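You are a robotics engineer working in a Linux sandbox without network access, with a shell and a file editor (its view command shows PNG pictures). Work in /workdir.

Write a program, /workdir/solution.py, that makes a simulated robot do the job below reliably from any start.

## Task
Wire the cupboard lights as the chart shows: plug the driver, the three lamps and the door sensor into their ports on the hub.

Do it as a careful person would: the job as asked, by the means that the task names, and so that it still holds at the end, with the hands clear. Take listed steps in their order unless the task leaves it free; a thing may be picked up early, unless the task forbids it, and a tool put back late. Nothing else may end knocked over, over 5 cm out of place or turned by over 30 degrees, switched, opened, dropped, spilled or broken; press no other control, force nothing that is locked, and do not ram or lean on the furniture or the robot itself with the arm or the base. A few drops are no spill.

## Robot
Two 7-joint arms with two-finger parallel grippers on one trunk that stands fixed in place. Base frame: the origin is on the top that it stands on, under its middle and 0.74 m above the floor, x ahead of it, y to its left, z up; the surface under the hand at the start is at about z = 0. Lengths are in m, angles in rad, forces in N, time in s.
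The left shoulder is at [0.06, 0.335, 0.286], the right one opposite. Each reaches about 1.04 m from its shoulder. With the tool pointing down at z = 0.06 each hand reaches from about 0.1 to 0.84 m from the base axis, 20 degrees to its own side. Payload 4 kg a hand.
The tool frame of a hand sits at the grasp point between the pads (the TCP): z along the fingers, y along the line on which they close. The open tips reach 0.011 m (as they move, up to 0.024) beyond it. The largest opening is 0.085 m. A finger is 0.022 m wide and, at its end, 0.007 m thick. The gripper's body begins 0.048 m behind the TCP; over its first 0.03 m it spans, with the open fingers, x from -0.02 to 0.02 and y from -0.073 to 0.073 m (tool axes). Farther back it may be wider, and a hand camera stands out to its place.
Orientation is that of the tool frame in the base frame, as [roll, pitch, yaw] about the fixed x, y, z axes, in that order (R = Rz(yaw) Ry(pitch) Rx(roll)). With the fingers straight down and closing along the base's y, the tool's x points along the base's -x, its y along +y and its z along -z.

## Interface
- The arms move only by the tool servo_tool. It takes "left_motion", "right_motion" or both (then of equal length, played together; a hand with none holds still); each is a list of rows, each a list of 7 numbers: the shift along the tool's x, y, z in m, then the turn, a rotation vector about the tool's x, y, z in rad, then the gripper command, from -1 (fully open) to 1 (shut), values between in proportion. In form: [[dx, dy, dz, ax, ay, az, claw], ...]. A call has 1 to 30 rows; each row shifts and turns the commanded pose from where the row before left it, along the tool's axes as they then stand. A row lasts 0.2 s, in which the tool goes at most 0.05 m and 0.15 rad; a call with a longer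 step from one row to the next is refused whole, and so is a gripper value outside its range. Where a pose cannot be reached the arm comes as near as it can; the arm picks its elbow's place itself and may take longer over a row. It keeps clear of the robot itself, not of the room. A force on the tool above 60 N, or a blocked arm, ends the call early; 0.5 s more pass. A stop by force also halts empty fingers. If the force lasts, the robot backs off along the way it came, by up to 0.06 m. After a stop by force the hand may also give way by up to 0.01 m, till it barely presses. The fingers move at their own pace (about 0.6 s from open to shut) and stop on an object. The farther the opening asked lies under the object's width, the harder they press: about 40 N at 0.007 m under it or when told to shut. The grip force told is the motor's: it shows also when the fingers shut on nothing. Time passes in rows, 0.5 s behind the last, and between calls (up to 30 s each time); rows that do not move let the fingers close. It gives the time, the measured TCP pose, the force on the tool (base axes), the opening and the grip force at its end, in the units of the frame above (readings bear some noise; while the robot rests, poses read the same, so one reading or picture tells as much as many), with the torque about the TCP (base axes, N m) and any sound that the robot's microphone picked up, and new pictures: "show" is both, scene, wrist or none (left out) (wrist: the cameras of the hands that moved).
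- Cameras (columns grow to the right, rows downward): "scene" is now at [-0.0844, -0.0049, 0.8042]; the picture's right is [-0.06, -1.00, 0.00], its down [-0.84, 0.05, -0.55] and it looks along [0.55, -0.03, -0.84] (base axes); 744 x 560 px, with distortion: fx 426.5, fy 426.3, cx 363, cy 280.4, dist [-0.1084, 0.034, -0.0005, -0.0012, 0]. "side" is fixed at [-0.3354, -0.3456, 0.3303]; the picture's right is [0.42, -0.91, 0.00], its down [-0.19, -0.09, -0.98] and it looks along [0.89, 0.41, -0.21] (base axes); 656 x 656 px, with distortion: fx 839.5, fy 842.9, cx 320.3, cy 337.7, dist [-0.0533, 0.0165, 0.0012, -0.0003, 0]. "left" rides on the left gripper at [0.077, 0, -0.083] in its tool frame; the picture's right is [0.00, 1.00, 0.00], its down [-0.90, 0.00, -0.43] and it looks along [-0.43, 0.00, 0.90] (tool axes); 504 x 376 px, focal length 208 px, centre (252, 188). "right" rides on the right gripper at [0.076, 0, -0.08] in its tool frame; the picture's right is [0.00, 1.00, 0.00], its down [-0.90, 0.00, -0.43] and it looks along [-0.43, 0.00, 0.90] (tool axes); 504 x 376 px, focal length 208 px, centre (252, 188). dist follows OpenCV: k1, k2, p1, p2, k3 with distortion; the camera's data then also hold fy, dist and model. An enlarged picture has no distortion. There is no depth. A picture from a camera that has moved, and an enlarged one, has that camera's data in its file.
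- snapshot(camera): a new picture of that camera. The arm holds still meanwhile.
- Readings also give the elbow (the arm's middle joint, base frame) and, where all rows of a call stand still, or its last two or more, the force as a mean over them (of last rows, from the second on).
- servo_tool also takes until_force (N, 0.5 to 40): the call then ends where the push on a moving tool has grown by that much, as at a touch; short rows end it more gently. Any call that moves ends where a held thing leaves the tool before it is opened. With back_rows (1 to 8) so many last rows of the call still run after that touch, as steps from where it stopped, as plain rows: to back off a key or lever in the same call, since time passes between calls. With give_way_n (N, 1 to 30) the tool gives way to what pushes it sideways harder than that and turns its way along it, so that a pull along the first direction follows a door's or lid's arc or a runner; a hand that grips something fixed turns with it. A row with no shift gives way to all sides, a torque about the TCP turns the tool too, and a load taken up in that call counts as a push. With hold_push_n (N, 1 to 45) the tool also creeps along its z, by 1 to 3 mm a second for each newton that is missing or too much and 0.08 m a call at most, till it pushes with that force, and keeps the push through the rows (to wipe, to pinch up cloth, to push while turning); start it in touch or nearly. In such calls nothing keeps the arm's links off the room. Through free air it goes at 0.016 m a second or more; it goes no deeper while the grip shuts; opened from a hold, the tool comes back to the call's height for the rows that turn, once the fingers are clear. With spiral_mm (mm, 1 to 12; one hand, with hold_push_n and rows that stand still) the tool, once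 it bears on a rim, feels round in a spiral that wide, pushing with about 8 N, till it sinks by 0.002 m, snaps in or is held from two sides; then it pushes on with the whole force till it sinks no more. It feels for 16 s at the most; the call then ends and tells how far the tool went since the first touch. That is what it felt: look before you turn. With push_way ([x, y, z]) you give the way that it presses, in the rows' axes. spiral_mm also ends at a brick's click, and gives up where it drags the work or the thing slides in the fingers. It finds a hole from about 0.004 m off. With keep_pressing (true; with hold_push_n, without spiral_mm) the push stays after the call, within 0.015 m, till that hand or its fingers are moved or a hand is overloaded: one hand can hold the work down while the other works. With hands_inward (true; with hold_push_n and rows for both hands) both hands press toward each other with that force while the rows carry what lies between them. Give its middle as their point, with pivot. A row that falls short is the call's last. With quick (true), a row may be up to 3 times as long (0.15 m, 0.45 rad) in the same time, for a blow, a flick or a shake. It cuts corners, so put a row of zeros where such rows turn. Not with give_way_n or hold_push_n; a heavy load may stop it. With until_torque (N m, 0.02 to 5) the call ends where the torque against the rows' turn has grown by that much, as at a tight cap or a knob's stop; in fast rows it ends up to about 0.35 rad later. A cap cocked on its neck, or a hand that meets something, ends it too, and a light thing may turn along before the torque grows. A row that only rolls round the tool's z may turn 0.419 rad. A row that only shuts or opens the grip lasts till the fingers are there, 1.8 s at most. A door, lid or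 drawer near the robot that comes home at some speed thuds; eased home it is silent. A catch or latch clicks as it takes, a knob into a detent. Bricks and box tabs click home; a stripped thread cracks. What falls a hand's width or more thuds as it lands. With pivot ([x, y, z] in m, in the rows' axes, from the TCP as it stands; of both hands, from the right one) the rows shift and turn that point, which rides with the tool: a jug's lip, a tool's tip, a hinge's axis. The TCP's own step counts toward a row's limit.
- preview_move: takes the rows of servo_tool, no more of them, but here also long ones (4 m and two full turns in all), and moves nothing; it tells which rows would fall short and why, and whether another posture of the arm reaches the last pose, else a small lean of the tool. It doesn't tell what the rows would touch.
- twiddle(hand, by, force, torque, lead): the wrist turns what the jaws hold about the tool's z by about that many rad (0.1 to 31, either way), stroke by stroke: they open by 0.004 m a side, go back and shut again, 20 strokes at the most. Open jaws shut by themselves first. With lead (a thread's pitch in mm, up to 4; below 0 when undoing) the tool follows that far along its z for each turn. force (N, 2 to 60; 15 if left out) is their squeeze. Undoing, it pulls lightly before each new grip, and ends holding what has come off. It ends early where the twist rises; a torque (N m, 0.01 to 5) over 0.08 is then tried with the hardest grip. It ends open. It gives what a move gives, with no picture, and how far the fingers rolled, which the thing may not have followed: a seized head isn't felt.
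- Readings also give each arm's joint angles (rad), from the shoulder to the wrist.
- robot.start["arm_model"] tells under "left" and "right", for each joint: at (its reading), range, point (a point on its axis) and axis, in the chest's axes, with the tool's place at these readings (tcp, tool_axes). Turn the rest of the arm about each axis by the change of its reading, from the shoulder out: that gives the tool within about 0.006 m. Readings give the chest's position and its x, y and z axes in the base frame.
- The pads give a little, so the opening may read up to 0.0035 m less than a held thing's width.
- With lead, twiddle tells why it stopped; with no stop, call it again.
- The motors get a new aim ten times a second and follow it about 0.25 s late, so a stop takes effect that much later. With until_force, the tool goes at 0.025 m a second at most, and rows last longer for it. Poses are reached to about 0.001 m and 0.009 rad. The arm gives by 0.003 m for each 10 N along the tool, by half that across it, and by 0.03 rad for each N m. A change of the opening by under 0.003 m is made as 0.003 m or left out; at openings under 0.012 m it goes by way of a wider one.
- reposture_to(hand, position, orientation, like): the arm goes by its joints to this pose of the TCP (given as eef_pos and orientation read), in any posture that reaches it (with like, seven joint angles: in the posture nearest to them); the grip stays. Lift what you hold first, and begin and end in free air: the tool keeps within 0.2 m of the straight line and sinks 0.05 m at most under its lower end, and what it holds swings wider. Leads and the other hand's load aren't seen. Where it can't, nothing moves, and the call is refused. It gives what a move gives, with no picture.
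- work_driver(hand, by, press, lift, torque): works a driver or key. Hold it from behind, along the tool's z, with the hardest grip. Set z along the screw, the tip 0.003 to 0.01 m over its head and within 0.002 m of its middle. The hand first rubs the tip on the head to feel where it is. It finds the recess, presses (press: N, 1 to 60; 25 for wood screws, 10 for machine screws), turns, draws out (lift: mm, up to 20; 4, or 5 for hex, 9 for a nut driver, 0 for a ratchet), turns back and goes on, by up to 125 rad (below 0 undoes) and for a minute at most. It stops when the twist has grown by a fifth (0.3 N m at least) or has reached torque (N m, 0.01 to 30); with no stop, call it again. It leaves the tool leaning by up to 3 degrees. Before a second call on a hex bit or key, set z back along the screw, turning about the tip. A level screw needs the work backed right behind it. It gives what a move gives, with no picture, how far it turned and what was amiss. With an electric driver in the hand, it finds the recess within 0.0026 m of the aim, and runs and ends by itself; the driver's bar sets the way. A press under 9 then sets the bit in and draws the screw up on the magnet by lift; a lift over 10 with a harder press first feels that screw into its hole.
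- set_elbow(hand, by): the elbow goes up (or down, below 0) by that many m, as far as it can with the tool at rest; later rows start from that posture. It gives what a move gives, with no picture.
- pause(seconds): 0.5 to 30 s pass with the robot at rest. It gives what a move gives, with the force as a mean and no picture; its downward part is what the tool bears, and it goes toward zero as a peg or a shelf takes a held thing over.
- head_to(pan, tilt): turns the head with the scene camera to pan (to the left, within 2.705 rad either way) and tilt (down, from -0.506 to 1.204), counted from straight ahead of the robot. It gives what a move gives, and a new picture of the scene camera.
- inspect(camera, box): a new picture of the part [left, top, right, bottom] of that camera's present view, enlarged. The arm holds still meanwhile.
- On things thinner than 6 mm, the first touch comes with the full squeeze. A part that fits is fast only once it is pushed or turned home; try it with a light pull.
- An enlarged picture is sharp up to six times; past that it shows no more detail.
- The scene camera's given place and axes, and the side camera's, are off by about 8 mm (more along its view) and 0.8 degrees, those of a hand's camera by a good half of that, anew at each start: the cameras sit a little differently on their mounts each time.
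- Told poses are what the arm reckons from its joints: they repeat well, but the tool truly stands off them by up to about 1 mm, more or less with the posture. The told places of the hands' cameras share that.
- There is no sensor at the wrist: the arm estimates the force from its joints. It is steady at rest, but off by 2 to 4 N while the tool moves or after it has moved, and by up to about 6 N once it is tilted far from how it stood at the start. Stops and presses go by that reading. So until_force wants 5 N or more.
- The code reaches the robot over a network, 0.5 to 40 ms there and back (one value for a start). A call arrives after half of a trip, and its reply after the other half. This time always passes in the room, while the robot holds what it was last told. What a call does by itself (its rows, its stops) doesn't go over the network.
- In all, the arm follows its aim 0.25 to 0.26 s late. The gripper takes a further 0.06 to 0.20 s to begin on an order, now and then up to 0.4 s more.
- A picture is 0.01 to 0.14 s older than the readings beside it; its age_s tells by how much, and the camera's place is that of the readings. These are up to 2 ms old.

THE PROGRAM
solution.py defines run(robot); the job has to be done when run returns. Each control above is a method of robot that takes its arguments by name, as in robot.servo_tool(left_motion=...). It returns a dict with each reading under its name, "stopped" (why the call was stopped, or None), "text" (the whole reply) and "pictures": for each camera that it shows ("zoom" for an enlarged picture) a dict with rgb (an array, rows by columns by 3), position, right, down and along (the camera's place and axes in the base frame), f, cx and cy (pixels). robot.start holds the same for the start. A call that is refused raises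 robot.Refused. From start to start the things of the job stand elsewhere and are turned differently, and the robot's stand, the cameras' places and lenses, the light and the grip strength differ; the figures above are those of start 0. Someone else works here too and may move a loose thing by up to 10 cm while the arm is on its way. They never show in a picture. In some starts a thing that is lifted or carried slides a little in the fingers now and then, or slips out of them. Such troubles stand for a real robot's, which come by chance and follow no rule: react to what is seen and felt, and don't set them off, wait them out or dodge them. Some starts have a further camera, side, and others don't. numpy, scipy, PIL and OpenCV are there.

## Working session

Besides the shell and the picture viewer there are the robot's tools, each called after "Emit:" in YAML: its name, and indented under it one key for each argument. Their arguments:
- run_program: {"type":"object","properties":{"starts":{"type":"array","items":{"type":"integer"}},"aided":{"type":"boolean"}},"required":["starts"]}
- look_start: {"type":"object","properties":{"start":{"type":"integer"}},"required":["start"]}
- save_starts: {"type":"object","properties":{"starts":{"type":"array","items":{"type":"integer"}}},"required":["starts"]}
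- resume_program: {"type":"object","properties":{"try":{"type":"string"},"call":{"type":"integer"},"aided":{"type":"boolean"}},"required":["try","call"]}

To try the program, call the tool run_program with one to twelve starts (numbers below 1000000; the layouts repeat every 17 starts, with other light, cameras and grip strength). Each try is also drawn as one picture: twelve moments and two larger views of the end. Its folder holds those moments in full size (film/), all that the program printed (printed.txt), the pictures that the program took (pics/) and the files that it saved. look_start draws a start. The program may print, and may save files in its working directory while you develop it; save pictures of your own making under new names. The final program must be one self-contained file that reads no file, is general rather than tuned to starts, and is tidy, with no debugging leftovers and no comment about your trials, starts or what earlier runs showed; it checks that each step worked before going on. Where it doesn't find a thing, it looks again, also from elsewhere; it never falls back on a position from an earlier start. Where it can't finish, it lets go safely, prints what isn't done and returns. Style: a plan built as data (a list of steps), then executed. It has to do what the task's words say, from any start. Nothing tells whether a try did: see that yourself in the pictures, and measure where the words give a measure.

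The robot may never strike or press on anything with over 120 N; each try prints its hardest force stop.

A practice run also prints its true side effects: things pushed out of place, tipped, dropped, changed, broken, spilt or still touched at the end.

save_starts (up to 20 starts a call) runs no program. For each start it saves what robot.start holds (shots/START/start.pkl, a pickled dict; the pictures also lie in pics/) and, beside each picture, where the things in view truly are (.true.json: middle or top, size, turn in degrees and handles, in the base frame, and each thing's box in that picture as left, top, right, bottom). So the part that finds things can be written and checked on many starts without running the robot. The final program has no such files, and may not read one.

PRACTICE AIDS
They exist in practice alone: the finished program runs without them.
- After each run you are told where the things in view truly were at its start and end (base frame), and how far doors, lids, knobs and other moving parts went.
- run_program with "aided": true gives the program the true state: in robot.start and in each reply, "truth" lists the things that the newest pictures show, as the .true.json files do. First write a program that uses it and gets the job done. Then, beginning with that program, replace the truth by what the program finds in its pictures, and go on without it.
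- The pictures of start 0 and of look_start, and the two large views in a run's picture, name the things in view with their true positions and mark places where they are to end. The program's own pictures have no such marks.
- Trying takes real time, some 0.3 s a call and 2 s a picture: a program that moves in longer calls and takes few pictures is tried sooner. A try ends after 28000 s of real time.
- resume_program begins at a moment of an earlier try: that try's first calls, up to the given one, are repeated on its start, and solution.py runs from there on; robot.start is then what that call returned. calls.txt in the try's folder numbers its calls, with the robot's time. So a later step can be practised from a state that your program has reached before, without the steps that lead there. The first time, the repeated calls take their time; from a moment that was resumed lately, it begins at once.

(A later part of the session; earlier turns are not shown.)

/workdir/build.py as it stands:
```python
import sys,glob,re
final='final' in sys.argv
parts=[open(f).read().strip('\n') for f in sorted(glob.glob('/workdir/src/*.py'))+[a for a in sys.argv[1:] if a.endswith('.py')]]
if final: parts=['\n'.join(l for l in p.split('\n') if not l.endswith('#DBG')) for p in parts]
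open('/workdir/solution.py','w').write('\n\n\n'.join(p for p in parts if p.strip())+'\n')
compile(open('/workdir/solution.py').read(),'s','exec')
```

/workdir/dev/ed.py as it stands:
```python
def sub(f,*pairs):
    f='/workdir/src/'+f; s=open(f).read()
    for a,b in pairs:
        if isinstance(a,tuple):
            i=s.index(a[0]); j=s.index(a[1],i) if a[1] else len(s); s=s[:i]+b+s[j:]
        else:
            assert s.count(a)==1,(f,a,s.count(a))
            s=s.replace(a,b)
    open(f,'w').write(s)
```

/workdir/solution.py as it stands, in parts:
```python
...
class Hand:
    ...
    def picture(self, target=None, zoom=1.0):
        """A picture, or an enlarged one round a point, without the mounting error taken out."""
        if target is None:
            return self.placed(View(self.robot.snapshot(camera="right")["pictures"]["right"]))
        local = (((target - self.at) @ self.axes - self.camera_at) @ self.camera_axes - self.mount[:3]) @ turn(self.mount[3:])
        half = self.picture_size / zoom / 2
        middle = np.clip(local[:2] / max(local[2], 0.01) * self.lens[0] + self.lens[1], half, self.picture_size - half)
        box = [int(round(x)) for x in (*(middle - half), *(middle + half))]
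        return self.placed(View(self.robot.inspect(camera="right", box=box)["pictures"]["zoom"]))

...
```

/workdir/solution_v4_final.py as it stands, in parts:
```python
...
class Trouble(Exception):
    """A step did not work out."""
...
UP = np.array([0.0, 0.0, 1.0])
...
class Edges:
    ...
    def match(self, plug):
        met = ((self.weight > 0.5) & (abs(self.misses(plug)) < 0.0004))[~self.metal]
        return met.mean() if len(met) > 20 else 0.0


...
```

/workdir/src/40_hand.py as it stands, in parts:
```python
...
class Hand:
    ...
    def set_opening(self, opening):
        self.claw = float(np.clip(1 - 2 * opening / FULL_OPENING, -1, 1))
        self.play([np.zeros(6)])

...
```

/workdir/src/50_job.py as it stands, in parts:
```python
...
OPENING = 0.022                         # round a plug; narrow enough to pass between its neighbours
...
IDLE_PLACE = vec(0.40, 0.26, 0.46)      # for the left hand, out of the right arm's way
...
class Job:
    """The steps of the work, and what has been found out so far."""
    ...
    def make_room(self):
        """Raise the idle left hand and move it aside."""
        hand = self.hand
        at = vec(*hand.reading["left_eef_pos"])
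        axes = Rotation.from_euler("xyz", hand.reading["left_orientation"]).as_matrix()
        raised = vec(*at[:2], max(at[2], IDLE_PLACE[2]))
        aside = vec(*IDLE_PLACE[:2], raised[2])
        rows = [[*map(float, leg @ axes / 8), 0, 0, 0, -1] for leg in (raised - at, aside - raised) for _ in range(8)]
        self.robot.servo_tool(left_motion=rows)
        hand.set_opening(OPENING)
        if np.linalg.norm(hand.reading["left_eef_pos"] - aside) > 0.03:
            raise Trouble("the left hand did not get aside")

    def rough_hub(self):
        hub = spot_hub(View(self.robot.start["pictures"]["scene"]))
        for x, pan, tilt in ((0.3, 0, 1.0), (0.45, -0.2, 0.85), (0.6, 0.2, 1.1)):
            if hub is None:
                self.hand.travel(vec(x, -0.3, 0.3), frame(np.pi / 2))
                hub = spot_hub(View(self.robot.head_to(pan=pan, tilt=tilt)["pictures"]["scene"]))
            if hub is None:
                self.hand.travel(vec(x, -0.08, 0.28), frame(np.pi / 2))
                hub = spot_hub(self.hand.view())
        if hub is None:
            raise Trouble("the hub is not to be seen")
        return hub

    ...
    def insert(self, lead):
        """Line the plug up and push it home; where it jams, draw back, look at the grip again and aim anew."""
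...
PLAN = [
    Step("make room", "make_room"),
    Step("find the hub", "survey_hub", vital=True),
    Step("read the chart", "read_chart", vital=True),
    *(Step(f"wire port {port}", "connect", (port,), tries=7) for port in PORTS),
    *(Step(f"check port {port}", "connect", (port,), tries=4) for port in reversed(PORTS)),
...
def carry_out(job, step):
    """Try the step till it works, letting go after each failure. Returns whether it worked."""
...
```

```bash
cd /workdir && python - <<'E'
import sys
sys.path.insert(0,'dev')
from ed import sub
sub('50_job.py',
(('''        """Raise the idle left hand and move it aside."""''','''    def rough_hub'''),'''        """Raise the idle left hand and move it aside, with its elbow upright so that it keeps off the wall."""
        hand = self.hand
        orientation = hand.reading["left_orientation"]
        rise = UP * max(0, IDLE_PLACE[2] - hand.reading["left_eef_pos"][2])
        row = [*map(float, rise @ Rotation.from_euler("xyz", orientation).as_matrix() / 8), 0, 0, 0, -1]
        joints = self.robot.servo_tool(left_motion=[row] * 8)["left_joint angles"]
        unswivelled = [0.0 if k in (0, 2, 4) else float(angle) for k, angle in enumerate(joints)]
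        self.robot.reposture_to(hand="left", position=IDLE_PLACE.tolist(), orientation=list(orientation), like=unswivelled)
        hand.set_opening(OPENING)
        if np.linalg.norm(hand.reading["left_eef_pos"] - IDLE_PLACE) > 0.03:
            raise Trouble("the left hand did not get aside")

'''))
E
cat > dev/watch.py <<'E'
# practice only: report every unusual line of a reply, and how far out the left elbow gets
import re as _re
_run = run
class _Watched:
    def __init__(self, robot):
        self._r, self.start, self.Refused, self.elbows, self.kinds = robot, robot.start, robot.Refused, [], {}
    def __getattr__(self, name):
        def call(**kw):
            r = getattr(self._r, name)(**kw)
            if "left_elbow" in r and name != "inspect" and len(self.elbows) < 3: self.elbows.append(r["left_elbow"][1])
            for l in r["text"].split("\n"):
                if l.strip() and not _re.match(r"(t:|left_|right_|chest|head pan|(left|right) joints allow)", l):
                    k = _re.sub(r"-?[\d.]+", "#", l)[:70]; self.kinds[k] = self.kinds.get(k, 0) + 1
            return r
        return call
def run(robot):
    w = _Watched(robot)
    if ONLY_ROOM: carry_out(Job(w), PLAN[0])
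    else: _run(w)
    print("elbow y", robot.start["left_elbow"][1], w.elbows, w.kinds)
ONLY_ROOM = False
E
python build.py final dev/watch.py
```

```text
(no output)
```

Emit:
run_program:
  starts: [5072,5065,5036,654321]
  aided: true

```text
start 5072: the program ran to its end; ended at 263 s after 200 calls; force stops 0; side effects: none; picture: runs/039_start5072/film.png
truly, at the start (base frame, m): driver lead middle [0.138, -0.027, 0.02]; driver plug middle [0.184, -0.093, 0.025], turned -87.0 degrees; left lamp lead middle [0.352, 0.029, 0.02]; left lamp plug middle [0.246, -0.05, 0.025], turned 178.0 degrees; middle lamp lead middle [0.65, 0.064, 0.02]; middle lamp plug middle [0.638, -0.072, 0.025], turned -174.0 degrees; right lamp lead middle [0.787, -0.023, 0.02]; right lamp plug middle [0.681, -0.074, 0.025], turned 178.0 degrees; sensor lead middle [0.904, -0.048, 0.02]; sensor plug middle [0.732, -0.111, 0.025], turned 84.0 degrees; wiring chart middle [0.447, 0.259, 0.133], turned -7.0 degrees
truly, at the end (base frame, m): driver lead middle [0.255, -0.073, 0.022]; driver plug middle [0.335, -0.084, 0.037], turned 0.0 degrees; left lamp lead middle [0.342, -0.044, 0.027]; left lamp plug middle [0.373, -0.084, 0.037], turned 0.0 degrees; middle lamp lead middle [0.534, -0.048, 0.023]; middle lamp plug middle [0.449, -0.084, 0.037], turned 0.0 degrees; right lamp lead middle [0.619, -0.068, 0.022]; right lamp plug middle [0.487, -0.084, 0.037], turned 0.0 degrees; sensor lead middle [0.756, -0.111, 0.024]; sensor plug middle [0.525, -0.082, 0.037], turned 0.0 degrees; wiring chart middle [0.447, 0.259, 0.133], turned -7.0 degrees
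The chart shows: the black plug (port IN), the red plug (port 1), the yellow plug (port 3), the blue plug (port 4), the green plug (port S)
All five plugs are in their ports.
elbow y 0.3621 [0.3469, 0.3339, 0.3341] {'# times; it has an f, cx and cy of its own': 35, 'taken': 5, 'heard: snap': 5}

start 5065: the program ran to its end; ended at 302 s after 229 calls; force stops 0; side effects: none; picture: runs/039_start5065/film.png
truly, at the start (base frame, m): driver lead middle [0.149, -0.032, 0.02]; driver plug middle [0.213, -0.086, 0.025], turned -79.0 degrees; left lamp lead middle [0.361, 0.02, 0.02]; left lamp plug middle [0.272, -0.081, 0.025], turned -177.0 degrees; middle lamp lead middle [0.641, 0.055, 0.02]; middle lamp plug middle [0.602, -0.071, 0.025], turned -180.0 degrees; right lamp lead middle [0.776, -0.026, 0.02]; right lamp plug middle [0.649, -0.076, 0.025], turned 167.0 degrees; sensor lead middle [0.935, -0.041, 0.02]; sensor plug middle [0.801, -0.114, 0.025], turned 85.0 degrees; wiring chart middle [0.462, 0.266, 0.133], turned -2.0 degrees
truly, at the end (base frame, m): driver lead middle [0.254, -0.073, 0.022]; driver plug middle [0.335, -0.084, 0.037], turned 0.0 degrees; left lamp lead middle [0.342, -0.045, 0.027]; left lamp plug middle [0.373, -0.084, 0.037], turned 0.0 degrees; middle lamp lead middle [0.534, -0.048, 0.023]; middle lamp plug middle [0.449, -0.084, 0.037], turned 0.0 degrees; right lamp lead middle [0.62, -0.067, 0.022]; right lamp plug middle [0.487, -0.084, 0.037], turned 0.0 degrees; sensor lead middle [0.756, -0.114, 0.023]; sensor plug middle [0.525, -0.082, 0.037], turned 0.0 degrees; wiring chart middle [0.462, 0.266, 0.133], turned -2.0 degrees
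The chart shows: the black plug (port IN), the red plug (port 1), the yellow plug (port 3), the blue plug (port 4), the green plug (port S)
wire port S: it has to be gripped anew
All five plugs are in their ports.
elbow y 0.3562 [0.3489, 0.334, 0.334] {'# times; it has an f, cx and cy of its own': 39, 'taken': 6, 'heard: snap': 5}

start 5036: the program ran to its end; ended at 258 s after 199 calls; force stops 0; side effects: none; picture: runs/039_start5036/film.png
truly, at the start (base frame, m): driver lead middle [0.139, -0.016, 0.02]; driver plug middle [0.19, -0.072, 0.025], turned -86.0 degrees; left lamp lead middle [0.358, 0.026, 0.02]; left lamp plug middle [0.256, -0.061, 0.025], turned 178.0 degrees; middle lamp lead middle [0.645, 0.059, 0.02]; middle lamp plug middle [0.614, -0.071, 0.025], turned 180.0 degrees; right lamp lead middle [0.789, -0.023, 0.02]; right lamp plug middle [0.688, -0.076, 0.025], turned 178.0 degrees; sensor lead middle [0.91, -0.037, 0.02]; sensor plug middle [0.748, -0.083, 0.025], turned 77.0 degrees; wiring chart middle [0.453, 0.268, 0.133], turned 4.0 degrees
truly, at the end (base frame, m): driver lead middle [0.255, -0.073, 0.022]; driver plug middle [0.335, -0.084, 0.037], turned 0.0 degrees; left lamp lead middle [0.341, -0.045, 0.027]; left lamp plug middle [0.373, -0.084, 0.037], turned 0.0 degrees; middle lamp lead middle [0.534, -0.048, 0.023]; middle lamp plug middle [0.449, -0.084, 0.037], turned 0.0 degrees; right lamp lead middle [0.621, -0.066, 0.022]; right lamp plug middle [0.487, -0.084, 0.037], turned 0.0 degrees; sensor lead middle [0.756, -0.112, 0.024]; sensor plug middle [0.525, -0.082, 0.037], turned 1.0 degrees; wiring chart middle [0.453, 0.268, 0.133], turned 4.0 degrees
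The chart shows: the black plug (port IN), the red plug (port 1), the yellow plug (port 3), the blue plug (port 4), the green plug (port S)
All five plugs are in their ports.
elbow y 0.3169 [0.3138, 0.335, 0.335] {'# times; it has an f, cx and cy of its own': 35, 'taken': 5, 'heard: snap': 5}

start 654321: the program ran to its end; ended at 262 s after 202 calls; force stops 0; side effects: none; picture: runs/039_start654321/film.png
truly, at the start (base frame, m): driver lead middle [0.14, -0.015, 0.02]; driver plug middle [0.193, -0.074, 0.025], turned -90.0 degrees; left lamp lead middle [0.362, 0.03, 0.02]; left lamp plug middle [0.276, -0.054, 0.025], turned -174.0 degrees; middle lamp lead middle [0.648, 0.071, 0.02]; middle lamp plug middle [0.617, -0.055, 0.025], turned 174.0 degrees; right lamp lead middle [0.799, -0.022, 0.02]; right lamp plug middle [0.704, -0.08, 0.025], turned 173.0 degrees; sensor lead middle [0.917, -0.036, 0.02]; sensor plug middle [0.763, -0.074, 0.025], turned 76.0 degrees; wiring chart middle [0.517, 0.26, 0.133], turned -5.0 degrees
truly, at the end (base frame, m): driver lead middle [0.255, -0.073, 0.023]; driver plug middle [0.335, -0.084, 0.037], turned 0.0 degrees; left lamp lead middle [0.342, -0.046, 0.028]; left lamp plug middle [0.373, -0.084, 0.037], turned 0.0 degrees; middle lamp lead middle [0.534, -0.048, 0.023]; middle lamp plug middle [0.449, -0.084, 0.037], turned 0.0 degrees; right lamp lead middle [0.622, -0.066, 0.022]; right lamp plug middle [0.487, -0.084, 0.037], turned 0.0 degrees; sensor lead middle [0.756, -0.112, 0.024]; sensor plug middle [0.525, -0.082, 0.037], turned 1.0 degrees; wiring chart middle [0.517, 0.26, 0.133], turned -5.0 degrees
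The chart shows: the black plug (port IN), the red plug (port 1), the yellow plug (port 3), the blue plug (port 4), the green plug (port S)
All five plugs are in their ports.
elbow y 0.336 [0.3301, 0.3331, 0.333] {'# times; it has an f, cx and cy of its own': 35, 'taken': 5, 'heard: snap': 5}
```

Emit:
run_program:
  starts: [6809,6802,6814,6811,6800]
  aided: true

```text
start 6809: the program ran to its end; ended at 257 s after 200 calls; force stops 0; side effects: none; picture: runs/040_start6809/film.png
truly, at the start (base frame, m): driver lead middle [0.131, -0.013, 0.02]; driver plug middle [0.166, -0.077, 0.025], turned -87.0 degrees; left lamp lead middle [0.359, 0.017, 0.02]; left lamp plug middle [0.261, -0.088, 0.025], turned 176.0 degrees; middle lamp lead middle [0.645, 0.067, 0.02]; middle lamp plug middle [0.614, -0.058, 0.025], turned 180.0 degrees; right lamp lead middle [0.786, -0.026, 0.02]; right lamp plug middle [0.672, -0.08, 0.025], turned 170.0 degrees; sensor lead middle [0.915, -0.039, 0.02]; sensor plug middle [0.757, -0.103, 0.025], turned 88.0 degrees; wiring chart middle [0.487, 0.264, 0.133], turned -3.0 degrees
truly, at the end (base frame, m): driver lead middle [0.255, -0.073, 0.022]; driver plug middle [0.335, -0.084, 0.037], turned 0.0 degrees; left lamp lead middle [0.341, -0.045, 0.027]; left lamp plug middle [0.373, -0.084, 0.037], turned 0.0 degrees; middle lamp lead middle [0.534, -0.048, 0.023]; middle lamp plug middle [0.449, -0.084, 0.037], turned 0.0 degrees; right lamp lead middle [0.62, -0.069, 0.022]; right lamp plug middle [0.487, -0.084, 0.037], turned 0.0 degrees; sensor lead middle [0.756, -0.113, 0.023]; sensor plug middle [0.525, -0.082, 0.037], turned 0.0 degrees; wiring chart middle [0.487, 0.264, 0.133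], turned -3.0 degrees
The chart shows: the black plug (port IN), the red plug (port 1), the yellow plug (port 3), the blue plug (port 4), the green plug (port S)
All five plugs are in their ports.
elbow y 0.333 [0.328, 0.3331, 0.3329] {'# times; it has an f, cx and cy of its own': 35, 'taken': 5, 'heard: snap': 5}

start 6802: the program ran to its end; ended at 265 s after 199 calls; force stops 0; side effects: none; picture: runs/040_start6802/film.png
truly, at the start (base frame, m): driver lead middle [0.131, -0.007, 0.02]; driver plug middle [0.166, -0.06, 0.025], turned -82.0 degrees; left lamp lead middle [0.352, 0.025, 0.02]; left lamp plug middle [0.258, -0.063, 0.025], turned -171.0 degrees; middle lamp lead middle [0.645, 0.067, 0.02]; middle lamp plug middle [0.621, -0.06, 0.025], turned -175.0 degrees; right lamp lead middle [0.791, -0.019, 0.02]; right lamp plug middle [0.691, -0.063, 0.025], turned 175.0 degrees; sensor lead middle [0.903, -0.052, 0.02]; sensor plug middle [0.728, -0.119, 0.025], turned 86.0 degrees; wiring chart middle [0.489, 0.293, 0.133], turned -6.0 degrees
truly, at the end (base frame, m): driver lead middle [0.256, -0.074, 0.022]; driver plug middle [0.335, -0.084, 0.037], turned 0.0 degrees; left lamp lead middle [0.341, -0.044, 0.027]; left lamp plug middle [0.373, -0.084, 0.037], turned 0.0 degrees; middle lamp lead middle [0.534, -0.048, 0.023]; middle lamp plug middle [0.449, -0.084, 0.037], turned 0.0 degrees; right lamp lead middle [0.618, -0.068, 0.022]; right lamp plug middle [0.487, -0.084, 0.037], turned 0.0 degrees; sensor lead middle [0.756, -0.112, 0.024]; sensor plug middle [0.525, -0.082, 0.037], turned 1.0 degrees; wiring chart middle [0.489, 0.293, 0.133], turned -6.0 degrees
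The chart shows: the black plug (port IN), the red plug (port 1), the yellow plug (port 3), the blue plug (port 4), the green plug (port S)
All five plugs are in their ports.
elbow y 0.3489 [0.3429, 0.333, 0.333] {'# times; it has an f, cx and cy of its own': 35, 'taken': 5, 'heard: snap': 5}

start 6814: the program ran to its end; ended at 261 s after 201 calls; force stops 0; side effects: none; picture: runs/040_start6814/film.png
truly, at the start (base frame, m): driver lead middle [0.132, -0.012, 0.02]; driver plug middle [0.168, -0.068, 0.025], turned -81.0 degrees; left lamp lead middle [0.359, 0.02, 0.02]; left lamp plug middle [0.266, -0.078, 0.025], turned -178.0 degrees; middle lamp lead middle [0.651, 0.072, 0.02]; middle lamp plug middle [0.63, -0.059, 0.025], turned 176.0 degrees; right lamp lead middle [0.781, -0.023, 0.02]; right lamp plug middle [0.668, -0.072, 0.025], turned 176.0 degrees; sensor lead middle [0.919, -0.041, 0.02]; sensor plug middle [0.765, -0.117, 0.025], turned 86.0 degrees; wiring chart middle [0.57, 0.282, 0.133], turned 9.0 degrees
truly, at the end (base frame, m): driver lead middle [0.255, -0.074, 0.023]; driver plug middle [0.335, -0.084, 0.037], turned 0.0 degrees; left lamp lead middle [0.341, -0.045, 0.027]; left lamp plug middle [0.373, -0.084, 0.037], turned 0.0 degrees; middle lamp lead middle [0.534, -0.048, 0.023]; middle lamp plug middle [0.449, -0.084, 0.037], turned 0.0 degrees; right lamp lead middle [0.619, -0.068, 0.022]; right lamp plug middle [0.487, -0.084, 0.037], turned 0.0 degrees; sensor lead middle [0.755, -0.113, 0.023]; sensor plug middle [0.525, -0.082, 0.037], turned 1.0 degrees; wiring chart middle [0.57, 0.282, 0.133], turned 9.0 degrees
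The chart shows: the black plug (port IN), the red plug (port 1), the yellow plug (port 3), the blue plug (port 4), the green plug (port S)
All five plugs are in their ports.
elbow y 0.343 [0.3341, 0.3329, 0.3329] {'# times; it has an f, cx and cy of its own': 35, 'taken': 5, 'heard: snap': 5}

start 6811: the program ran to its end; ended at 262 s after 202 calls; force stops 0; side effects: none; picture: runs/040_start6811/film.png
truly, at the start (base frame, m): driver lead middle [0.14, -0.029, 0.02]; driver plug middle [0.187, -0.092, 0.025], turned -81.0 degrees; left lamp lead middle [0.345, 0.016, 0.02]; left lamp plug middle [0.245, -0.079, 0.025], turned -175.0 degrees; middle lamp lead middle [0.644, 0.045, 0.02]; middle lamp plug middle [0.608, -0.092, 0.025], turned 178.0 degrees; right lamp lead middle [0.797, -0.024, 0.02]; right lamp plug middle [0.692, -0.078, 0.025], turned 166.0 degrees; sensor lead middle [0.915, -0.042, 0.02]; sensor plug middle [0.758, -0.121, 0.025], turned 84.0 degrees; wiring chart middle [0.473, 0.285, 0.133], turned -6.0 degrees
truly, at the end (base frame, m): driver lead middle [0.254, -0.073, 0.022]; driver plug middle [0.335, -0.084, 0.037], turned 0.0 degrees; left lamp lead middle [0.341, -0.044, 0.026]; left lamp plug middle [0.373, -0.084, 0.037], turned 0.0 degrees; middle lamp lead middle [0.535, -0.048, 0.022]; middle lamp plug middle [0.449, -0.084, 0.036], turned 0.0 degrees; right lamp lead middle [0.618, -0.07, 0.022]; right lamp plug middle [0.487, -0.084, 0.037], turned 0.0 degrees; sensor lead middle [0.756, -0.113, 0.023]; sensor plug middle [0.525, -0.082, 0.037], turned 0.0 degrees; wiring chart middle [0.473, 0.285, 0.133], turned -6.0 degrees
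The chart shows: the black plug (port IN), the red plug (port 1), the yellow plug (port 3), the blue plug (port 4), the green plug (port S)
All five plugs are in their ports.
elbow y 0.345 [0.3429, 0.3329, 0.333] {'# times; it has an f, cx and cy of its own': 35, 'taken': 5, 'heard: snap': 5}

start 6800: the program ran to its end; ended at 268 s after 203 calls; force stops 0; side effects: none; picture: runs/040_start6800/film.png
truly, at the start (base frame, m): driver lead middle [0.139, -0.021, 0.02]; driver plug middle [0.187, -0.087, 0.025], turned -91.0 degrees; left lamp lead middle [0.362, 0.03, 0.02]; left lamp plug middle [0.266, -0.051, 0.025], turned 178.0 degrees; middle lamp lead middle [0.635, 0.041, 0.02]; middle lamp plug middle [0.589, -0.093, 0.025], turned -179.0 degrees; right lamp lead middle [0.799, -0.021, 0.02]; right lamp plug middle [0.704, -0.075, 0.025], turned 173.0 degrees; sensor lead middle [0.927, -0.041, 0.02]; sensor plug middle [0.786, -0.1, 0.025], turned 80.0 degrees; wiring chart middle [0.556, 0.244, 0.133], turned 3.0 degrees
truly, at the end (base frame, m): driver lead middle [0.255, -0.073, 0.022]; driver plug middle [0.335, -0.084, 0.037], turned 0.0 degrees; left lamp lead middle [0.341, -0.046, 0.028]; left lamp plug middle [0.373, -0.084, 0.037], turned 0.0 degrees; middle lamp lead middle [0.536, -0.047, 0.023]; middle lamp plug middle [0.449, -0.084, 0.037], turned 0.0 degrees; right lamp lead middle [0.618, -0.068, 0.022]; right lamp plug middle [0.487, -0.084, 0.037], turned 0.0 degrees; sensor lead middle [0.755, -0.113, 0.023]; sensor plug middle [0.525, -0.082, 0.037], turned 1.0 degrees; wiring chart middle [0.556, 0.244, 0.133], turned 3.0 degrees
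The chart shows: the black plug (port IN), the red plug (port 1), the yellow plug (port 3), the blue plug (port 4), the green plug (port S)
All five plugs are in their ports.
elbow y 0.332 [0.33, 0.333, 0.333] {'# times; it has an f, cx and cy of its own': 35, 'taken': 5, 'heard: snap': 5}
```

```bash
cd /workdir && python build.py final && cp solution.py solution_v5_final.py && grep -nE "log\(|keep\(|brief\(|DBG|open\(|truth|_Watched" solution.py; diff solution_v4_final.py solution.py
```

```text
780c780
<         """Raise the idle left hand and move it aside."""
---
>         """Raise the idle left hand and move it aside, with its elbow upright so that it keeps off the wall."""
782,787c782,787
<         at = vec(*hand.reading["left_eef_pos"])
<         axes = Rotation.from_euler("xyz", hand.reading["left_orientation"]).as_matrix()
<         raised = vec(*at[:2], max(at[2], IDLE_PLACE[2]))
<         aside = vec(*IDLE_PLACE[:2], raised[2])
<         rows = [[*map(float, leg @ axes / 8), 0, 0, 0, -1] for leg in (raised - at, aside - raised) for _ in range(8)]
<         self.robot.servo_tool(left_motion=rows)
---
>         orientation = hand.reading["left_orientation"]
>         rise = UP * max(0, IDLE_PLACE[2] - hand.reading["left_eef_pos"][2])
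>         row = [*map(float, rise @ Rotation.from_euler("xyz", orientation).as_matrix() / 8), 0, 0, 0, -1]
>         joints = self.robot.servo_tool(left_motion=[row] * 8)["left_joint angles"]
>         unswivelled = [0.0 if k in (0, 2, 4) else float(angle) for k, angle in enumerate(joints)]
>         self.robot.reposture_to(hand="left", position=IDLE_PLACE.tolist(), orientation=list(orientation), like=unswivelled)
789c789
<         if np.linalg.norm(hand.reading["left_eef_pos"] - aside) > 0.03:
---
>         if np.linalg.norm(hand.reading["left_eef_pos"] - IDLE_PLACE) > 0.03:
```

Emit:
run_program:
  starts: [85000,85001,85002,85003,85005,85007,85009,85010,85012,85013,85015,85016]

```text
start 85000: the program ran to its end; ended at 265 s after 203 calls; force stops 0; side effects: none; picture: runs/041_start85000/film.png
truly, at the start (base frame, m): driver lead middle [0.139, -0.021, 0.02]; driver plug middle [0.187, -0.087, 0.025], turned -91.0 degrees; left lamp lead middle [0.362, 0.03, 0.02]; left lamp plug middle [0.266, -0.051, 0.025], turned 178.0 degrees; middle lamp lead middle [0.635, 0.041, 0.02]; middle lamp plug middle [0.589, -0.093, 0.025], turned -179.0 degrees; right lamp lead middle [0.799, -0.021, 0.02]; right lamp plug middle [0.704, -0.075, 0.025], turned 173.0 degrees; sensor lead middle [0.927, -0.041, 0.02]; sensor plug middle [0.786, -0.1, 0.025], turned 80.0 degrees; wiring chart middle [0.556, 0.244, 0.133], turned 3.0 degrees
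truly, at the end (base frame, m): driver lead middle [0.255, -0.073, 0.022]; driver plug middle [0.335, -0.084, 0.037], turned 0.0 degrees; left lamp lead middle [0.341, -0.046, 0.027]; left lamp plug middle [0.373, -0.084, 0.037], turned 0.0 degrees; middle lamp lead middle [0.536, -0.047, 0.022]; middle lamp plug middle [0.449, -0.084, 0.037], turned 0.0 degrees; right lamp lead middle [0.618, -0.069, 0.022]; right lamp plug middle [0.487, -0.084, 0.037], turned 0.0 degrees; sensor lead middle [0.756, -0.113, 0.023]; sensor plug middle [0.525, -0.082, 0.037], turned 1.0 degrees; wiring chart middle [0.556, 0.244, 0.133], turned 3.0 degrees
The chart shows: the black plug (port IN), the red plug (port 1), the yellow plug (port 3), the blue plug (port 4), the green plug (port S)
All five plugs are in their ports.

start 85001: the program ran to its end; ended at 259 s after 200 calls; force stops 0; side effects: none; picture: runs/041_start85001/film.png
truly, at the start (base frame, m): driver lead middle [0.148, -0.034, 0.02]; driver plug middle [0.208, -0.101, 0.025], turned -86.0 degrees; left lamp lead middle [0.355, 0.021, 0.02]; left lamp plug middle [0.251, -0.073, 0.025], turned 177.0 degrees; middle lamp lead middle [0.649, 0.059, 0.02]; middle lamp plug middle [0.621, -0.076, 0.025], turned 176.0 degrees; right lamp lead middle [0.77, -0.018, 0.02]; right lamp plug middle [0.658, -0.057, 0.025], turned 179.0 degrees; sensor lead middle [0.925, -0.036, 0.02]; sensor plug middle [0.778, -0.084, 0.025], turned 86.0 degrees; wiring chart middle [0.47, 0.27, 0.133], turned -9.0 degrees
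truly, at the end (base frame, m): driver lead middle [0.253, -0.073, 0.022]; driver plug middle [0.335, -0.085, 0.037], turned 0.0 degrees; left lamp lead middle [0.341, -0.044, 0.027]; left lamp plug middle [0.373, -0.084, 0.037], turned 0.0 degrees; middle lamp lead middle [0.535, -0.048, 0.023]; middle lamp plug middle [0.449, -0.084, 0.037], turned 0.0 degrees; right lamp lead middle [0.62, -0.067, 0.022]; right lamp plug middle [0.487, -0.084, 0.037], turned 0.0 degrees; sensor lead middle [0.756, -0.113, 0.023]; sensor plug middle [0.525, -0.082, 0.037], turned 0.0 degrees; wiring chart middle [0.47, 0.27, 0.133], turned -9.0 degrees
The chart shows: the black plug (port IN), the red plug (port 1), the yellow plug (port 3), the blue plug (port 4), the green plug (port S)
All five plugs are in their ports.

start 85002: the program ran to its end; ended at 269 s after 215 calls; force stops 0; side effects: none; picture: runs/041_start85002/film.png
truly, at the start (base frame, m): driver lead middle [0.131, -0.007, 0.02]; driver plug middle [0.166, -0.06, 0.025], turned -82.0 degrees; left lamp lead middle [0.352, 0.025, 0.02]; left lamp plug middle [0.258, -0.063, 0.025], turned -171.0 degrees; middle lamp lead middle [0.645, 0.067, 0.02]; middle lamp plug middle [0.621, -0.06, 0.025], turned -175.0 degrees; right lamp lead middle [0.791, -0.019, 0.02]; right lamp plug middle [0.691, -0.063, 0.025], turned 175.0 degrees; sensor lead middle [0.903, -0.052, 0.02]; sensor plug middle [0.728, -0.119, 0.025], turned 86.0 degrees; wiring chart middle [0.489, 0.293, 0.133], turned -6.0 degrees
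truly, at the end (base frame, m): driver lead middle [0.256, -0.074, 0.022]; driver plug middle [0.335, -0.084, 0.037], turned 0.0 degrees; left lamp lead middle [0.341, -0.045, 0.026]; left lamp plug middle [0.373, -0.084, 0.037], turned 0.0 degrees; middle lamp lead middle [0.535, -0.047, 0.023]; middle lamp plug middle [0.449, -0.084, 0.037], turned 0.0 degrees; right lamp lead middle [0.618, -0.068, 0.022]; right lamp plug middle [0.487, -0.084, 0.037], turned 0.0 degrees; sensor lead middle [0.757, -0.111, 0.024]; sensor plug middle [0.525, -0.082, 0.037], turned 1.0 degrees; wiring chart middle [0.489, 0.293, 0.133], turned -6.0 degrees
The chart shows: the black plug (port IN), the red plug (port 1), the yellow plug (port 3), the blue plug (port 4), the green plug (port S)
All five plugs are in their ports.

start 85003: the program ran to its end; ended at 259 s after 200 calls; force stops 0; side effects: none; picture: runs/041_start85003/film.png
truly, at the start (base frame, m): driver lead middle [0.138, -0.017, 0.02]; driver plug middle [0.188, -0.072, 0.025], turned -83.0 degrees; left lamp lead middle [0.348, 0.027, 0.02]; left lamp plug middle [0.24, -0.052, 0.025], turned 177.0 degrees; middle lamp lead middle [0.643, 0.05, 0.02]; middle lamp plug middle [0.616, -0.083, 0.025], turned -172.0 degrees; right lamp lead middle [0.783, -0.022, 0.02]; right lamp plug middle [0.668, -0.068, 0.025], turned 171.0 degrees; sensor lead middle [0.906, -0.046, 0.02]; sensor plug middle [0.741, -0.117, 0.025], turned 78.0 degrees; wiring chart middle [0.547, 0.283, 0.133], turned -2.0 degrees
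truly, at the end (base frame, m): driver lead middle [0.255, -0.073, 0.022]; driver plug middle [0.335, -0.084, 0.037], turned 0.0 degrees; left lamp lead middle [0.341, -0.044, 0.026]; left lamp plug middle [0.373, -0.084, 0.037], turned 0.0 degrees; middle lamp lead middle [0.535, -0.048, 0.022]; middle lamp plug middle [0.449, -0.084, 0.036], turned 0.0 degrees; right lamp lead middle [0.62, -0.07, 0.022]; right lamp plug middle [0.487, -0.084, 0.037], turned 0.0 degrees; sensor lead middle [0.757, -0.111, 0.024]; sensor plug middle [0.525, -0.082, 0.037], turned 1.0 degrees; wiring chart middle [0.547, 0.283, 0.133], turned -2.0 degrees
The chart shows: the black plug (port IN), the red plug (port 1), the yellow plug (port 3), the blue plug (port 4), the green plug (port S)
All five plugs are in their ports.

start 85005: the program ran to its end; ended at 255 s after 201 calls; force stops 0; side effects: none; picture: runs/041_start85005/film.png
truly, at the start (base frame, m): driver lead middle [0.145, -0.021, 0.02]; driver plug middle [0.206, -0.07, 0.025], turned -80.0 degrees; left lamp lead middle [0.355, 0.022, 0.02]; left lamp plug middle [0.255, -0.07, 0.025], turned -180.0 degrees; middle lamp lead middle [0.639, 0.048, 0.02]; middle lamp plug middle [0.594, -0.079, 0.025], turned 179.0 degrees; right lamp lead middle [0.79, -0.021, 0.02]; right lamp plug middle [0.683, -0.068, 0.025], turned 170.0 degrees; sensor lead middle [0.914, -0.033, 0.02]; sensor plug middle [0.758, -0.065, 0.025], turned 85.0 degrees; wiring chart middle [0.556, 0.289, 0.133], turned -2.0 degrees
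truly, at the end (base frame, m): driver lead middle [0.254, -0.073, 0.022]; driver plug middle [0.335, -0.084, 0.037], turned 0.0 degrees; left lamp lead middle [0.342, -0.044, 0.027]; left lamp plug middle [0.373, -0.084, 0.037], turned 0.0 degrees; middle lamp lead middle [0.535, -0.047, 0.022]; middle lamp plug middle [0.449, -0.084, 0.037], turned 0.0 degrees; right lamp lead middle [0.625, -0.067, 0.022]; right lamp plug middle [0.487, -0.084, 0.037], turned 0.0 degrees; sensor lead middle [0.755, -0.114, 0.023]; sensor plug middle [0.525, -0.082, 0.037], turned 1.0 degrees; wiring chart middle [0.556, 0.289, 0.133], turned -2.0 degrees
The chart shows: the black plug (port IN), the red plug (port 1), the yellow plug (port 3), the blue plug (port 4), the green plug (port S)
All five plugs are in their ports.

start 85007: the program ran to its end; ended at 258 s after 201 calls; force stops 0; side effects: none; picture: runs/041_start85007/film.png
truly, at the start (base frame, m): driver lead middle [0.142, -0.006, 0.02]; driver plug middle [0.198, -0.063, 0.025], turned -93.0 degrees; left lamp lead middle [0.361, 0.02, 0.02]; left lamp plug middle [0.262, -0.08, 0.025], turned 175.0 degrees; middle lamp lead middle [0.638, 0.043, 0.02]; middle lamp plug middle [0.596, -0.092, 0.025], turned 180.0 degrees; right lamp lead middle [0.766, -0.028, 0.02]; right lamp plug middle [0.641, -0.078, 0.025], turned 171.0 degrees; sensor lead middle [0.91, -0.038, 0.02]; sensor plug middle [0.748, -0.085, 0.025], turned 76.0 degrees; wiring chart middle [0.505, 0.252, 0.133], turned -1.0 degrees
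truly, at the end (base frame, m): driver lead middle [0.255, -0.073, 0.022]; driver plug middle [0.335, -0.084, 0.037], turned 0.0 degrees; left lamp lead middle [0.341, -0.045, 0.027]; left lamp plug middle [0.373, -0.084, 0.037], turned 0.0 degrees; middle lamp lead middle [0.535, -0.047, 0.023]; middle lamp plug middle [0.449, -0.084, 0.037], turned 0.0 degrees; right lamp lead middle [0.622, -0.067, 0.022]; right lamp plug middle [0.487, -0.084, 0.037], turned 0.0 degrees; sensor lead middle [0.755, -0.113, 0.023]; sensor plug middle [0.525, -0.082, 0.037], turned 0.0 degrees; wiring chart middle [0.505, 0.252, 0.133], turned -1.0 degrees
The chart shows: the black plug (port IN), the red plug (port 1), the yellow plug (port 3), the blue plug (port 4), the green plug (port S)
All five plugs are in their ports.

start 85009: the program ran to its end; ended at 258 s after 202 calls; force stops 0; side effects: none; picture: runs/041_start85009/film.png
truly, at the start (base frame, m): driver lead middle [0.131, -0.013, 0.02]; driver plug middle [0.166, -0.077, 0.025], turned -87.0 degrees; left lamp lead middle [0.359, 0.017, 0.02]; left lamp plug middle [0.261, -0.088, 0.025], turned 176.0 degrees; middle lamp lead middle [0.644, 0.067, 0.02]; middle lamp plug middle [0.614, -0.058, 0.025], turned 180.0 degrees; right lamp lead middle [0.786, -0.026, 0.02]; right lamp plug middle [0.672, -0.08, 0.025], turned 170.0 degrees; sensor lead middle [0.915, -0.038, 0.02]; sensor plug middle [0.757, -0.103, 0.025], turned 88.0 degrees; wiring chart middle [0.486, 0.265, 0.133], turned -3.0 degrees
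truly, at the end (base frame, m): driver lead middle [0.255, -0.073, 0.022]; driver plug middle [0.335, -0.084, 0.037], turned 0.0 degrees; left lamp lead middle [0.341, -0.045, 0.027]; left lamp plug middle [0.373, -0.084, 0.037], turned 0.0 degrees; middle lamp lead middle [0.534, -0.048, 0.023]; middle lamp plug middle [0.449, -0.084, 0.037], turned 0.0 degrees; right lamp lead middle [0.619, -0.068, 0.022]; right lamp plug middle [0.487, -0.084, 0.037], turned 0.0 degrees; sensor lead middle [0.755, -0.113, 0.023]; sensor plug middle [0.525, -0.082, 0.037], turned 0.0 degrees; wiring chart middle [0.486, 0.265, 0.133], turned -3.0 degrees
The chart shows: the black plug (port IN), the red plug (port 1), the yellow plug (port 3), the blue plug (port 4), the green plug (port S)
All five plugs are in their ports.

start 85010: the program ran to its end; ended at 256 s after 201 calls; force stops 0; side effects: none; picture: runs/041_start85010/film.png
truly, at the start (base frame, m): driver lead middle [0.154, -0.038, 0.02]; driver plug middle [0.223, -0.103, 0.025], turned -89.0 degrees; left lamp lead middle [0.351, 0.029, 0.02]; left lamp plug middle [0.248, -0.051, 0.025], turned -179.0 degrees; middle lamp lead middle [0.638, 0.05, 0.02]; middle lamp plug middle [0.591, -0.075, 0.025], turned -179.0 degrees; right lamp lead middle [0.774, -0.021, 0.02]; right lamp plug middle [0.653, -0.063, 0.025], turned 170.0 degrees; sensor lead middle [0.91, -0.036, 0.02]; sensor plug middle [0.747, -0.083, 0.025], turned 90.0 degrees; wiring chart middle [0.56, 0.28, 0.133], turned -10.0 degrees
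truly, at the end (base frame, m): driver lead middle [0.253, -0.073, 0.022]; driver plug middle [0.335, -0.084, 0.037], turned 0.0 degrees; left lamp lead middle [0.341, -0.044, 0.027]; left lamp plug middle [0.373, -0.084, 0.037], turned 0.0 degrees; middle lamp lead middle [0.535, -0.047, 0.023]; middle lamp plug middle [0.449, -0.084, 0.037], turned 0.0 degrees; right lamp lead middle [0.622, -0.067, 0.022]; right lamp plug middle [0.487, -0.084, 0.037], turned 0.0 degrees; sensor lead middle [0.756, -0.112, 0.023]; sensor plug middle [0.525, -0.082, 0.037], turned 0.0 degrees; wiring chart middle [0.56, 0.28, 0.133], turned -10.0 degrees
The chart shows: the black plug (port IN), the red plug (port 1), the yellow plug (port 3), the blue plug (port 4), the green plug (port S)
All five plugs are in their ports.

start 85012: the program ran to its end; ended at 256 s after 199 calls; force stops 0; side effects: none; picture: runs/041_start85012/film.png
truly, at the start (base frame, m): driver lead middle [0.148, -0.026, 0.02]; driver plug middle [0.212, -0.09, 0.025], turned -93.0 degrees; left lamp lead middle [0.36, 0.022, 0.02]; left lamp plug middle [0.267, -0.073, 0.025], turned -178.0 degrees; middle lamp lead middle [0.649, 0.054, 0.02]; middle lamp plug middle [0.628, -0.084, 0.025], turned -178.0 degrees; right lamp lead middle [0.775, -0.021, 0.02]; right lamp plug middle [0.662, -0.065, 0.025], turned 177.0 degrees; sensor lead middle [0.908, -0.038, 0.02]; sensor plug middle [0.745, -0.073, 0.025], turned 78.0 degrees; wiring chart middle [0.447, 0.289, 0.133], turned 9.0 degrees
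truly, at the end (base frame, m): driver lead middle [0.254, -0.073, 0.022]; driver plug middle [0.335, -0.084, 0.037], turned 0.0 degrees; left lamp lead middle [0.341, -0.045, 0.027]; left lamp plug middle [0.373, -0.084, 0.037], turned 0.0 degrees; middle lamp lead middle [0.535, -0.048, 0.023]; middle lamp plug middle [0.449, -0.084, 0.037], turned 0.0 degrees; right lamp lead middle [0.623, -0.066, 0.022]; right lamp plug middle [0.487, -0.084, 0.037], turned 0.0 degrees; sensor lead middle [0.755, -0.113, 0.023]; sensor plug middle [0.525, -0.082, 0.037], turned 0.0 degrees; wiring chart middle [0.447, 0.289, 0.133], turned 9.0 degrees
The chart shows: the black plug (port IN), the red plug (port 1), the yellow plug (port 3), the blue plug (port 4), the green plug (port S)
All five plugs are in their ports.

start 85013: the program ran to its end; ended at 263 s after 201 calls; force stops 0; side effects: none; picture: runs/041_start85013/film.png
truly, at the start (base frame, m): driver lead middle [0.142, -0.031, 0.02]; driver plug middle [0.193, -0.097, 0.025], turned -87.0 degrees; left lamp lead middle [0.36, 0.018, 0.02]; left lamp plug middle [0.276, -0.085, 0.025], turned -171.0 degrees; middle lamp lead middle [0.639, 0.063, 0.02]; middle lamp plug middle [0.595, -0.054, 0.025], turned -179.0 degrees; right lamp lead middle [0.787, -0.026, 0.02]; right lamp plug middle [0.674, -0.081, 0.025], turned 167.0 degrees; sensor lead middle [0.918, -0.041, 0.02]; sensor plug middle [0.763, -0.113, 0.025], turned 84.0 degrees; wiring chart middle [0.532, 0.284, 0.133], turned 5.0 degrees
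truly, at the end (base frame, m): driver lead middle [0.255, -0.074, 0.022]; driver plug middle [0.335, -0.084, 0.037], turned 0.0 degrees; left lamp lead middle [0.342, -0.045, 0.027]; left lamp plug middle [0.373, -0.084, 0.037], turned 0.0 degrees; middle lamp lead middle [0.534, -0.047, 0.023]; middle lamp plug middle [0.449, -0.084, 0.037], turned 0.0 degrees; right lamp lead middle [0.618, -0.069, 0.022]; right lamp plug middle [0.487, -0.084, 0.037], turned 0.0 degrees; sensor lead middle [0.756, -0.113, 0.023]; sensor plug middle [0.525, -0.082, 0.037], turned 0.0 degrees; wiring chart middle [0.532, 0.284, 0.133], turned 5.0 degrees
The chart shows: the black plug (port IN), the red plug (port 1), the yellow plug (port 3), the blue plug (port 4), the green plug (port S)
All five plugs are in their ports.

start 85015: the program ran to its end; ended at 264 s after 204 calls; force stops 0; side effects: none; picture: runs/041_start85015/film.png
truly, at the start (base frame, m): driver lead middle [0.136, -0.014, 0.02]; driver plug middle [0.181, -0.068, 0.025], turned -83.0 degrees; left lamp lead middle [0.351, 0.027, 0.02]; left lamp plug middle [0.25, -0.055, 0.025], turned -177.0 degrees; middle lamp lead middle [0.635, 0.057, 0.02]; middle lamp plug middle [0.589, -0.06, 0.025], turned -174.0 degrees; right lamp lead middle [0.79, -0.027, 0.02]; right lamp plug middle [0.687, -0.088, 0.025], turned 174.0 degrees; sensor lead middle [0.924, -0.042, 0.02]; sensor plug middle [0.777, -0.108, 0.025], turned 78.0 degrees; wiring chart middle [0.474, 0.29, 0.133], turned 1.0 degrees
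truly, at the end (base frame, m): driver lead middle [0.256, -0.074, 0.023]; driver plug middle [0.335, -0.085, 0.037], turned 0.0 degrees; left lamp lead middle [0.341, -0.045, 0.027]; left lamp plug middle [0.373, -0.084, 0.037], turned 0.0 degrees; middle lamp lead middle [0.534, -0.047, 0.023]; middle lamp plug middle [0.449, -0.084, 0.037], turned 0.0 degrees; right lamp lead middle [0.618, -0.068, 0.022]; right lamp plug middle [0.487, -0.084, 0.037], turned 0.0 degrees; sensor lead middle [0.755, -0.113, 0.023]; sensor plug middle [0.525, -0.082, 0.037], turned 0.0 degrees; wiring chart middle [0.474, 0.29, 0.133], turned 1.0 degrees
The chart shows: the black plug (port IN), the red plug (port 1), the yellow plug (port 3), the blue plug (port 4), the green plug (port S)
All five plugs are in their ports.

start 85016: the program ran to its end; ended at 261 s after 205 calls; force stops 0; side effects: none; picture: runs/041_start85016/film.png
truly, at the start (base frame, m): driver lead middle [0.149, -0.032, 0.02]; driver plug middle [0.212, -0.086, 0.025], turned -79.0 degrees; left lamp lead middle [0.361, 0.02, 0.02]; left lamp plug middle [0.272, -0.081, 0.025], turned -177.0 degrees; middle lamp lead middle [0.641, 0.055, 0.02]; middle lamp plug middle [0.602, -0.071, 0.025], turned -180.0 degrees; right lamp lead middle [0.776, -0.027, 0.02]; right lamp plug middle [0.649, -0.076, 0.025], turned 167.0 degrees; sensor lead middle [0.935, -0.042, 0.02]; sensor plug middle [0.801, -0.114, 0.025], turned 85.0 degrees; wiring chart middle [0.462, 0.266, 0.133], turned -2.0 degrees
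truly, at the end (base frame, m): driver lead middle [0.254, -0.073, 0.022]; driver plug middle [0.335, -0.084, 0.037], turned 0.0 degrees; left lamp lead middle [0.342, -0.045, 0.027]; left lamp plug middle [0.373, -0.085, 0.036], turned 0.0 degrees; middle lamp lead middle [0.534, -0.048, 0.023]; middle lamp plug middle [0.449, -0.084, 0.037], turned 0.0 degrees; right lamp lead middle [0.62, -0.068, 0.022]; right lamp plug middle [0.487, -0.084, 0.037], turned 0.0 degrees; sensor lead middle [0.755, -0.113, 0.023]; sensor plug middle [0.525, -0.082, 0.037], turned 0.0 degrees; wiring chart middle [0.462, 0.266, 0.133], turned -2.0 degrees
The chart shows: the black plug (port IN), the red plug (port 1), the yellow plug (port 3), the blue plug (port 4), the green plug (port S)
All five plugs are in their ports.
```

View /workdir/runs/041_start85002/film.png

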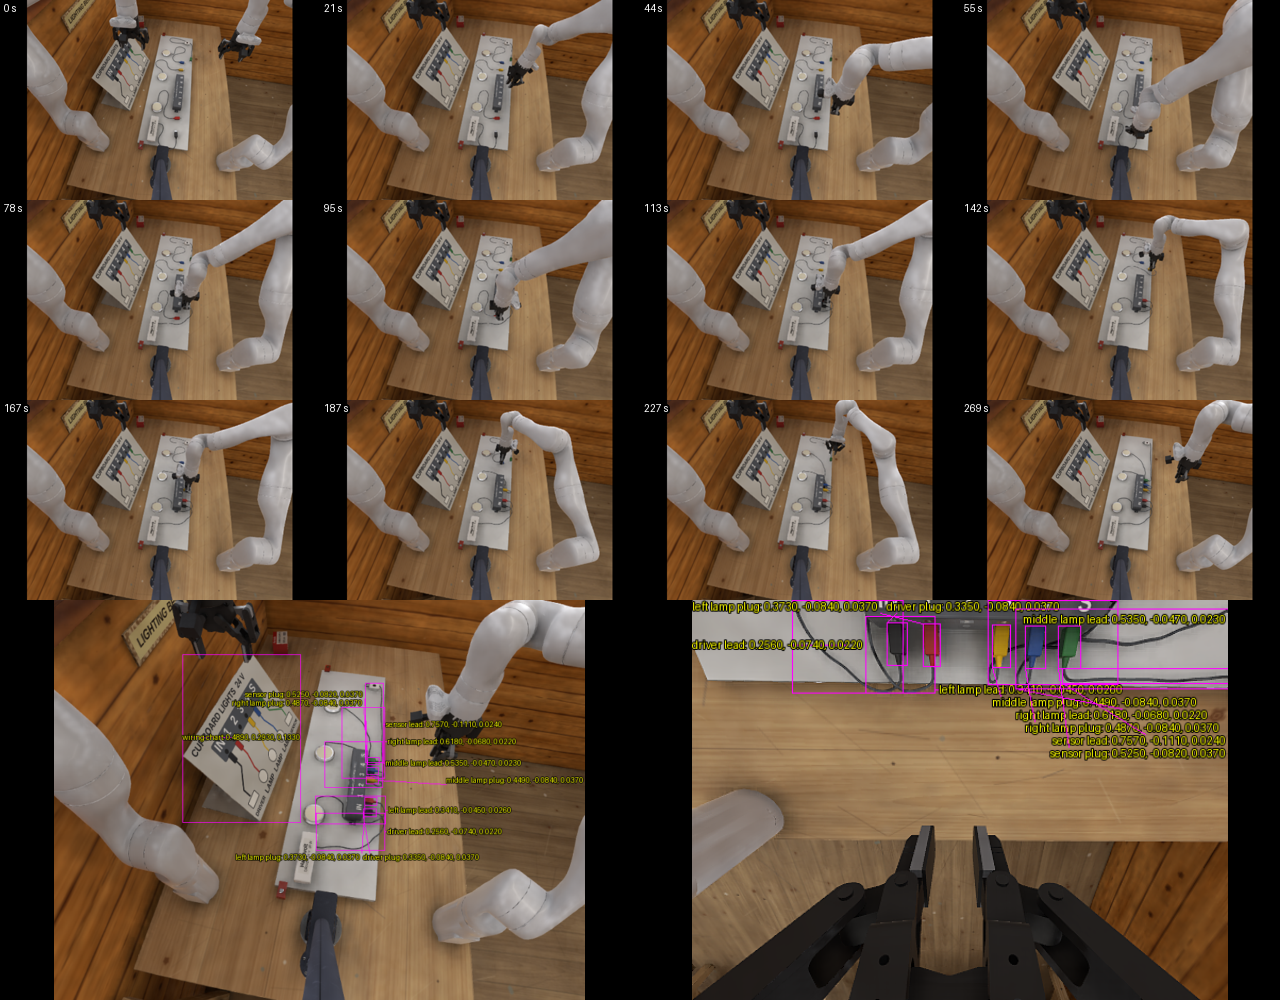

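```bash
cd /workdir && for s in 85002 85001; do awk '{print $4}' runs/041_start$s/calls.txt | sed 's/servo_tool/s/; s/inspect/I/; s/snapshot/N/; s/reposture_to/R/' | tr -d '\n'; echo; done; cmp solution.py runs/041_start85002/solution.py && echo "solution.py is the tested file"
```

```text
sRssIsIsIsIsIsIsIsIsIsIssNsIssIsssssssIssssssssssssssssIsNsIssIsssssssIsssssssssssssssssIsNsIssIsssssssIssssssssssssIssssssssssssssssssIsNsIssIsssssssIsssssssssssssssssIsNsIssIsssssssIsssssssssssssssssssIsIsIsIsIsIs
sRssIsIsIsIsIsIsIsIsIsIssNsIssIsssssssIssssssssssssssssIsNsIssIsssssssIsssssssssssssssssIsNsIssIsssssssIsssssssssssssssssIsNsIssIsssssssIsssssssssssssssssIsNsIssIsssssssIssssssssssssssssssIsIsIsIsIsIs
solution.py is the tested file
```

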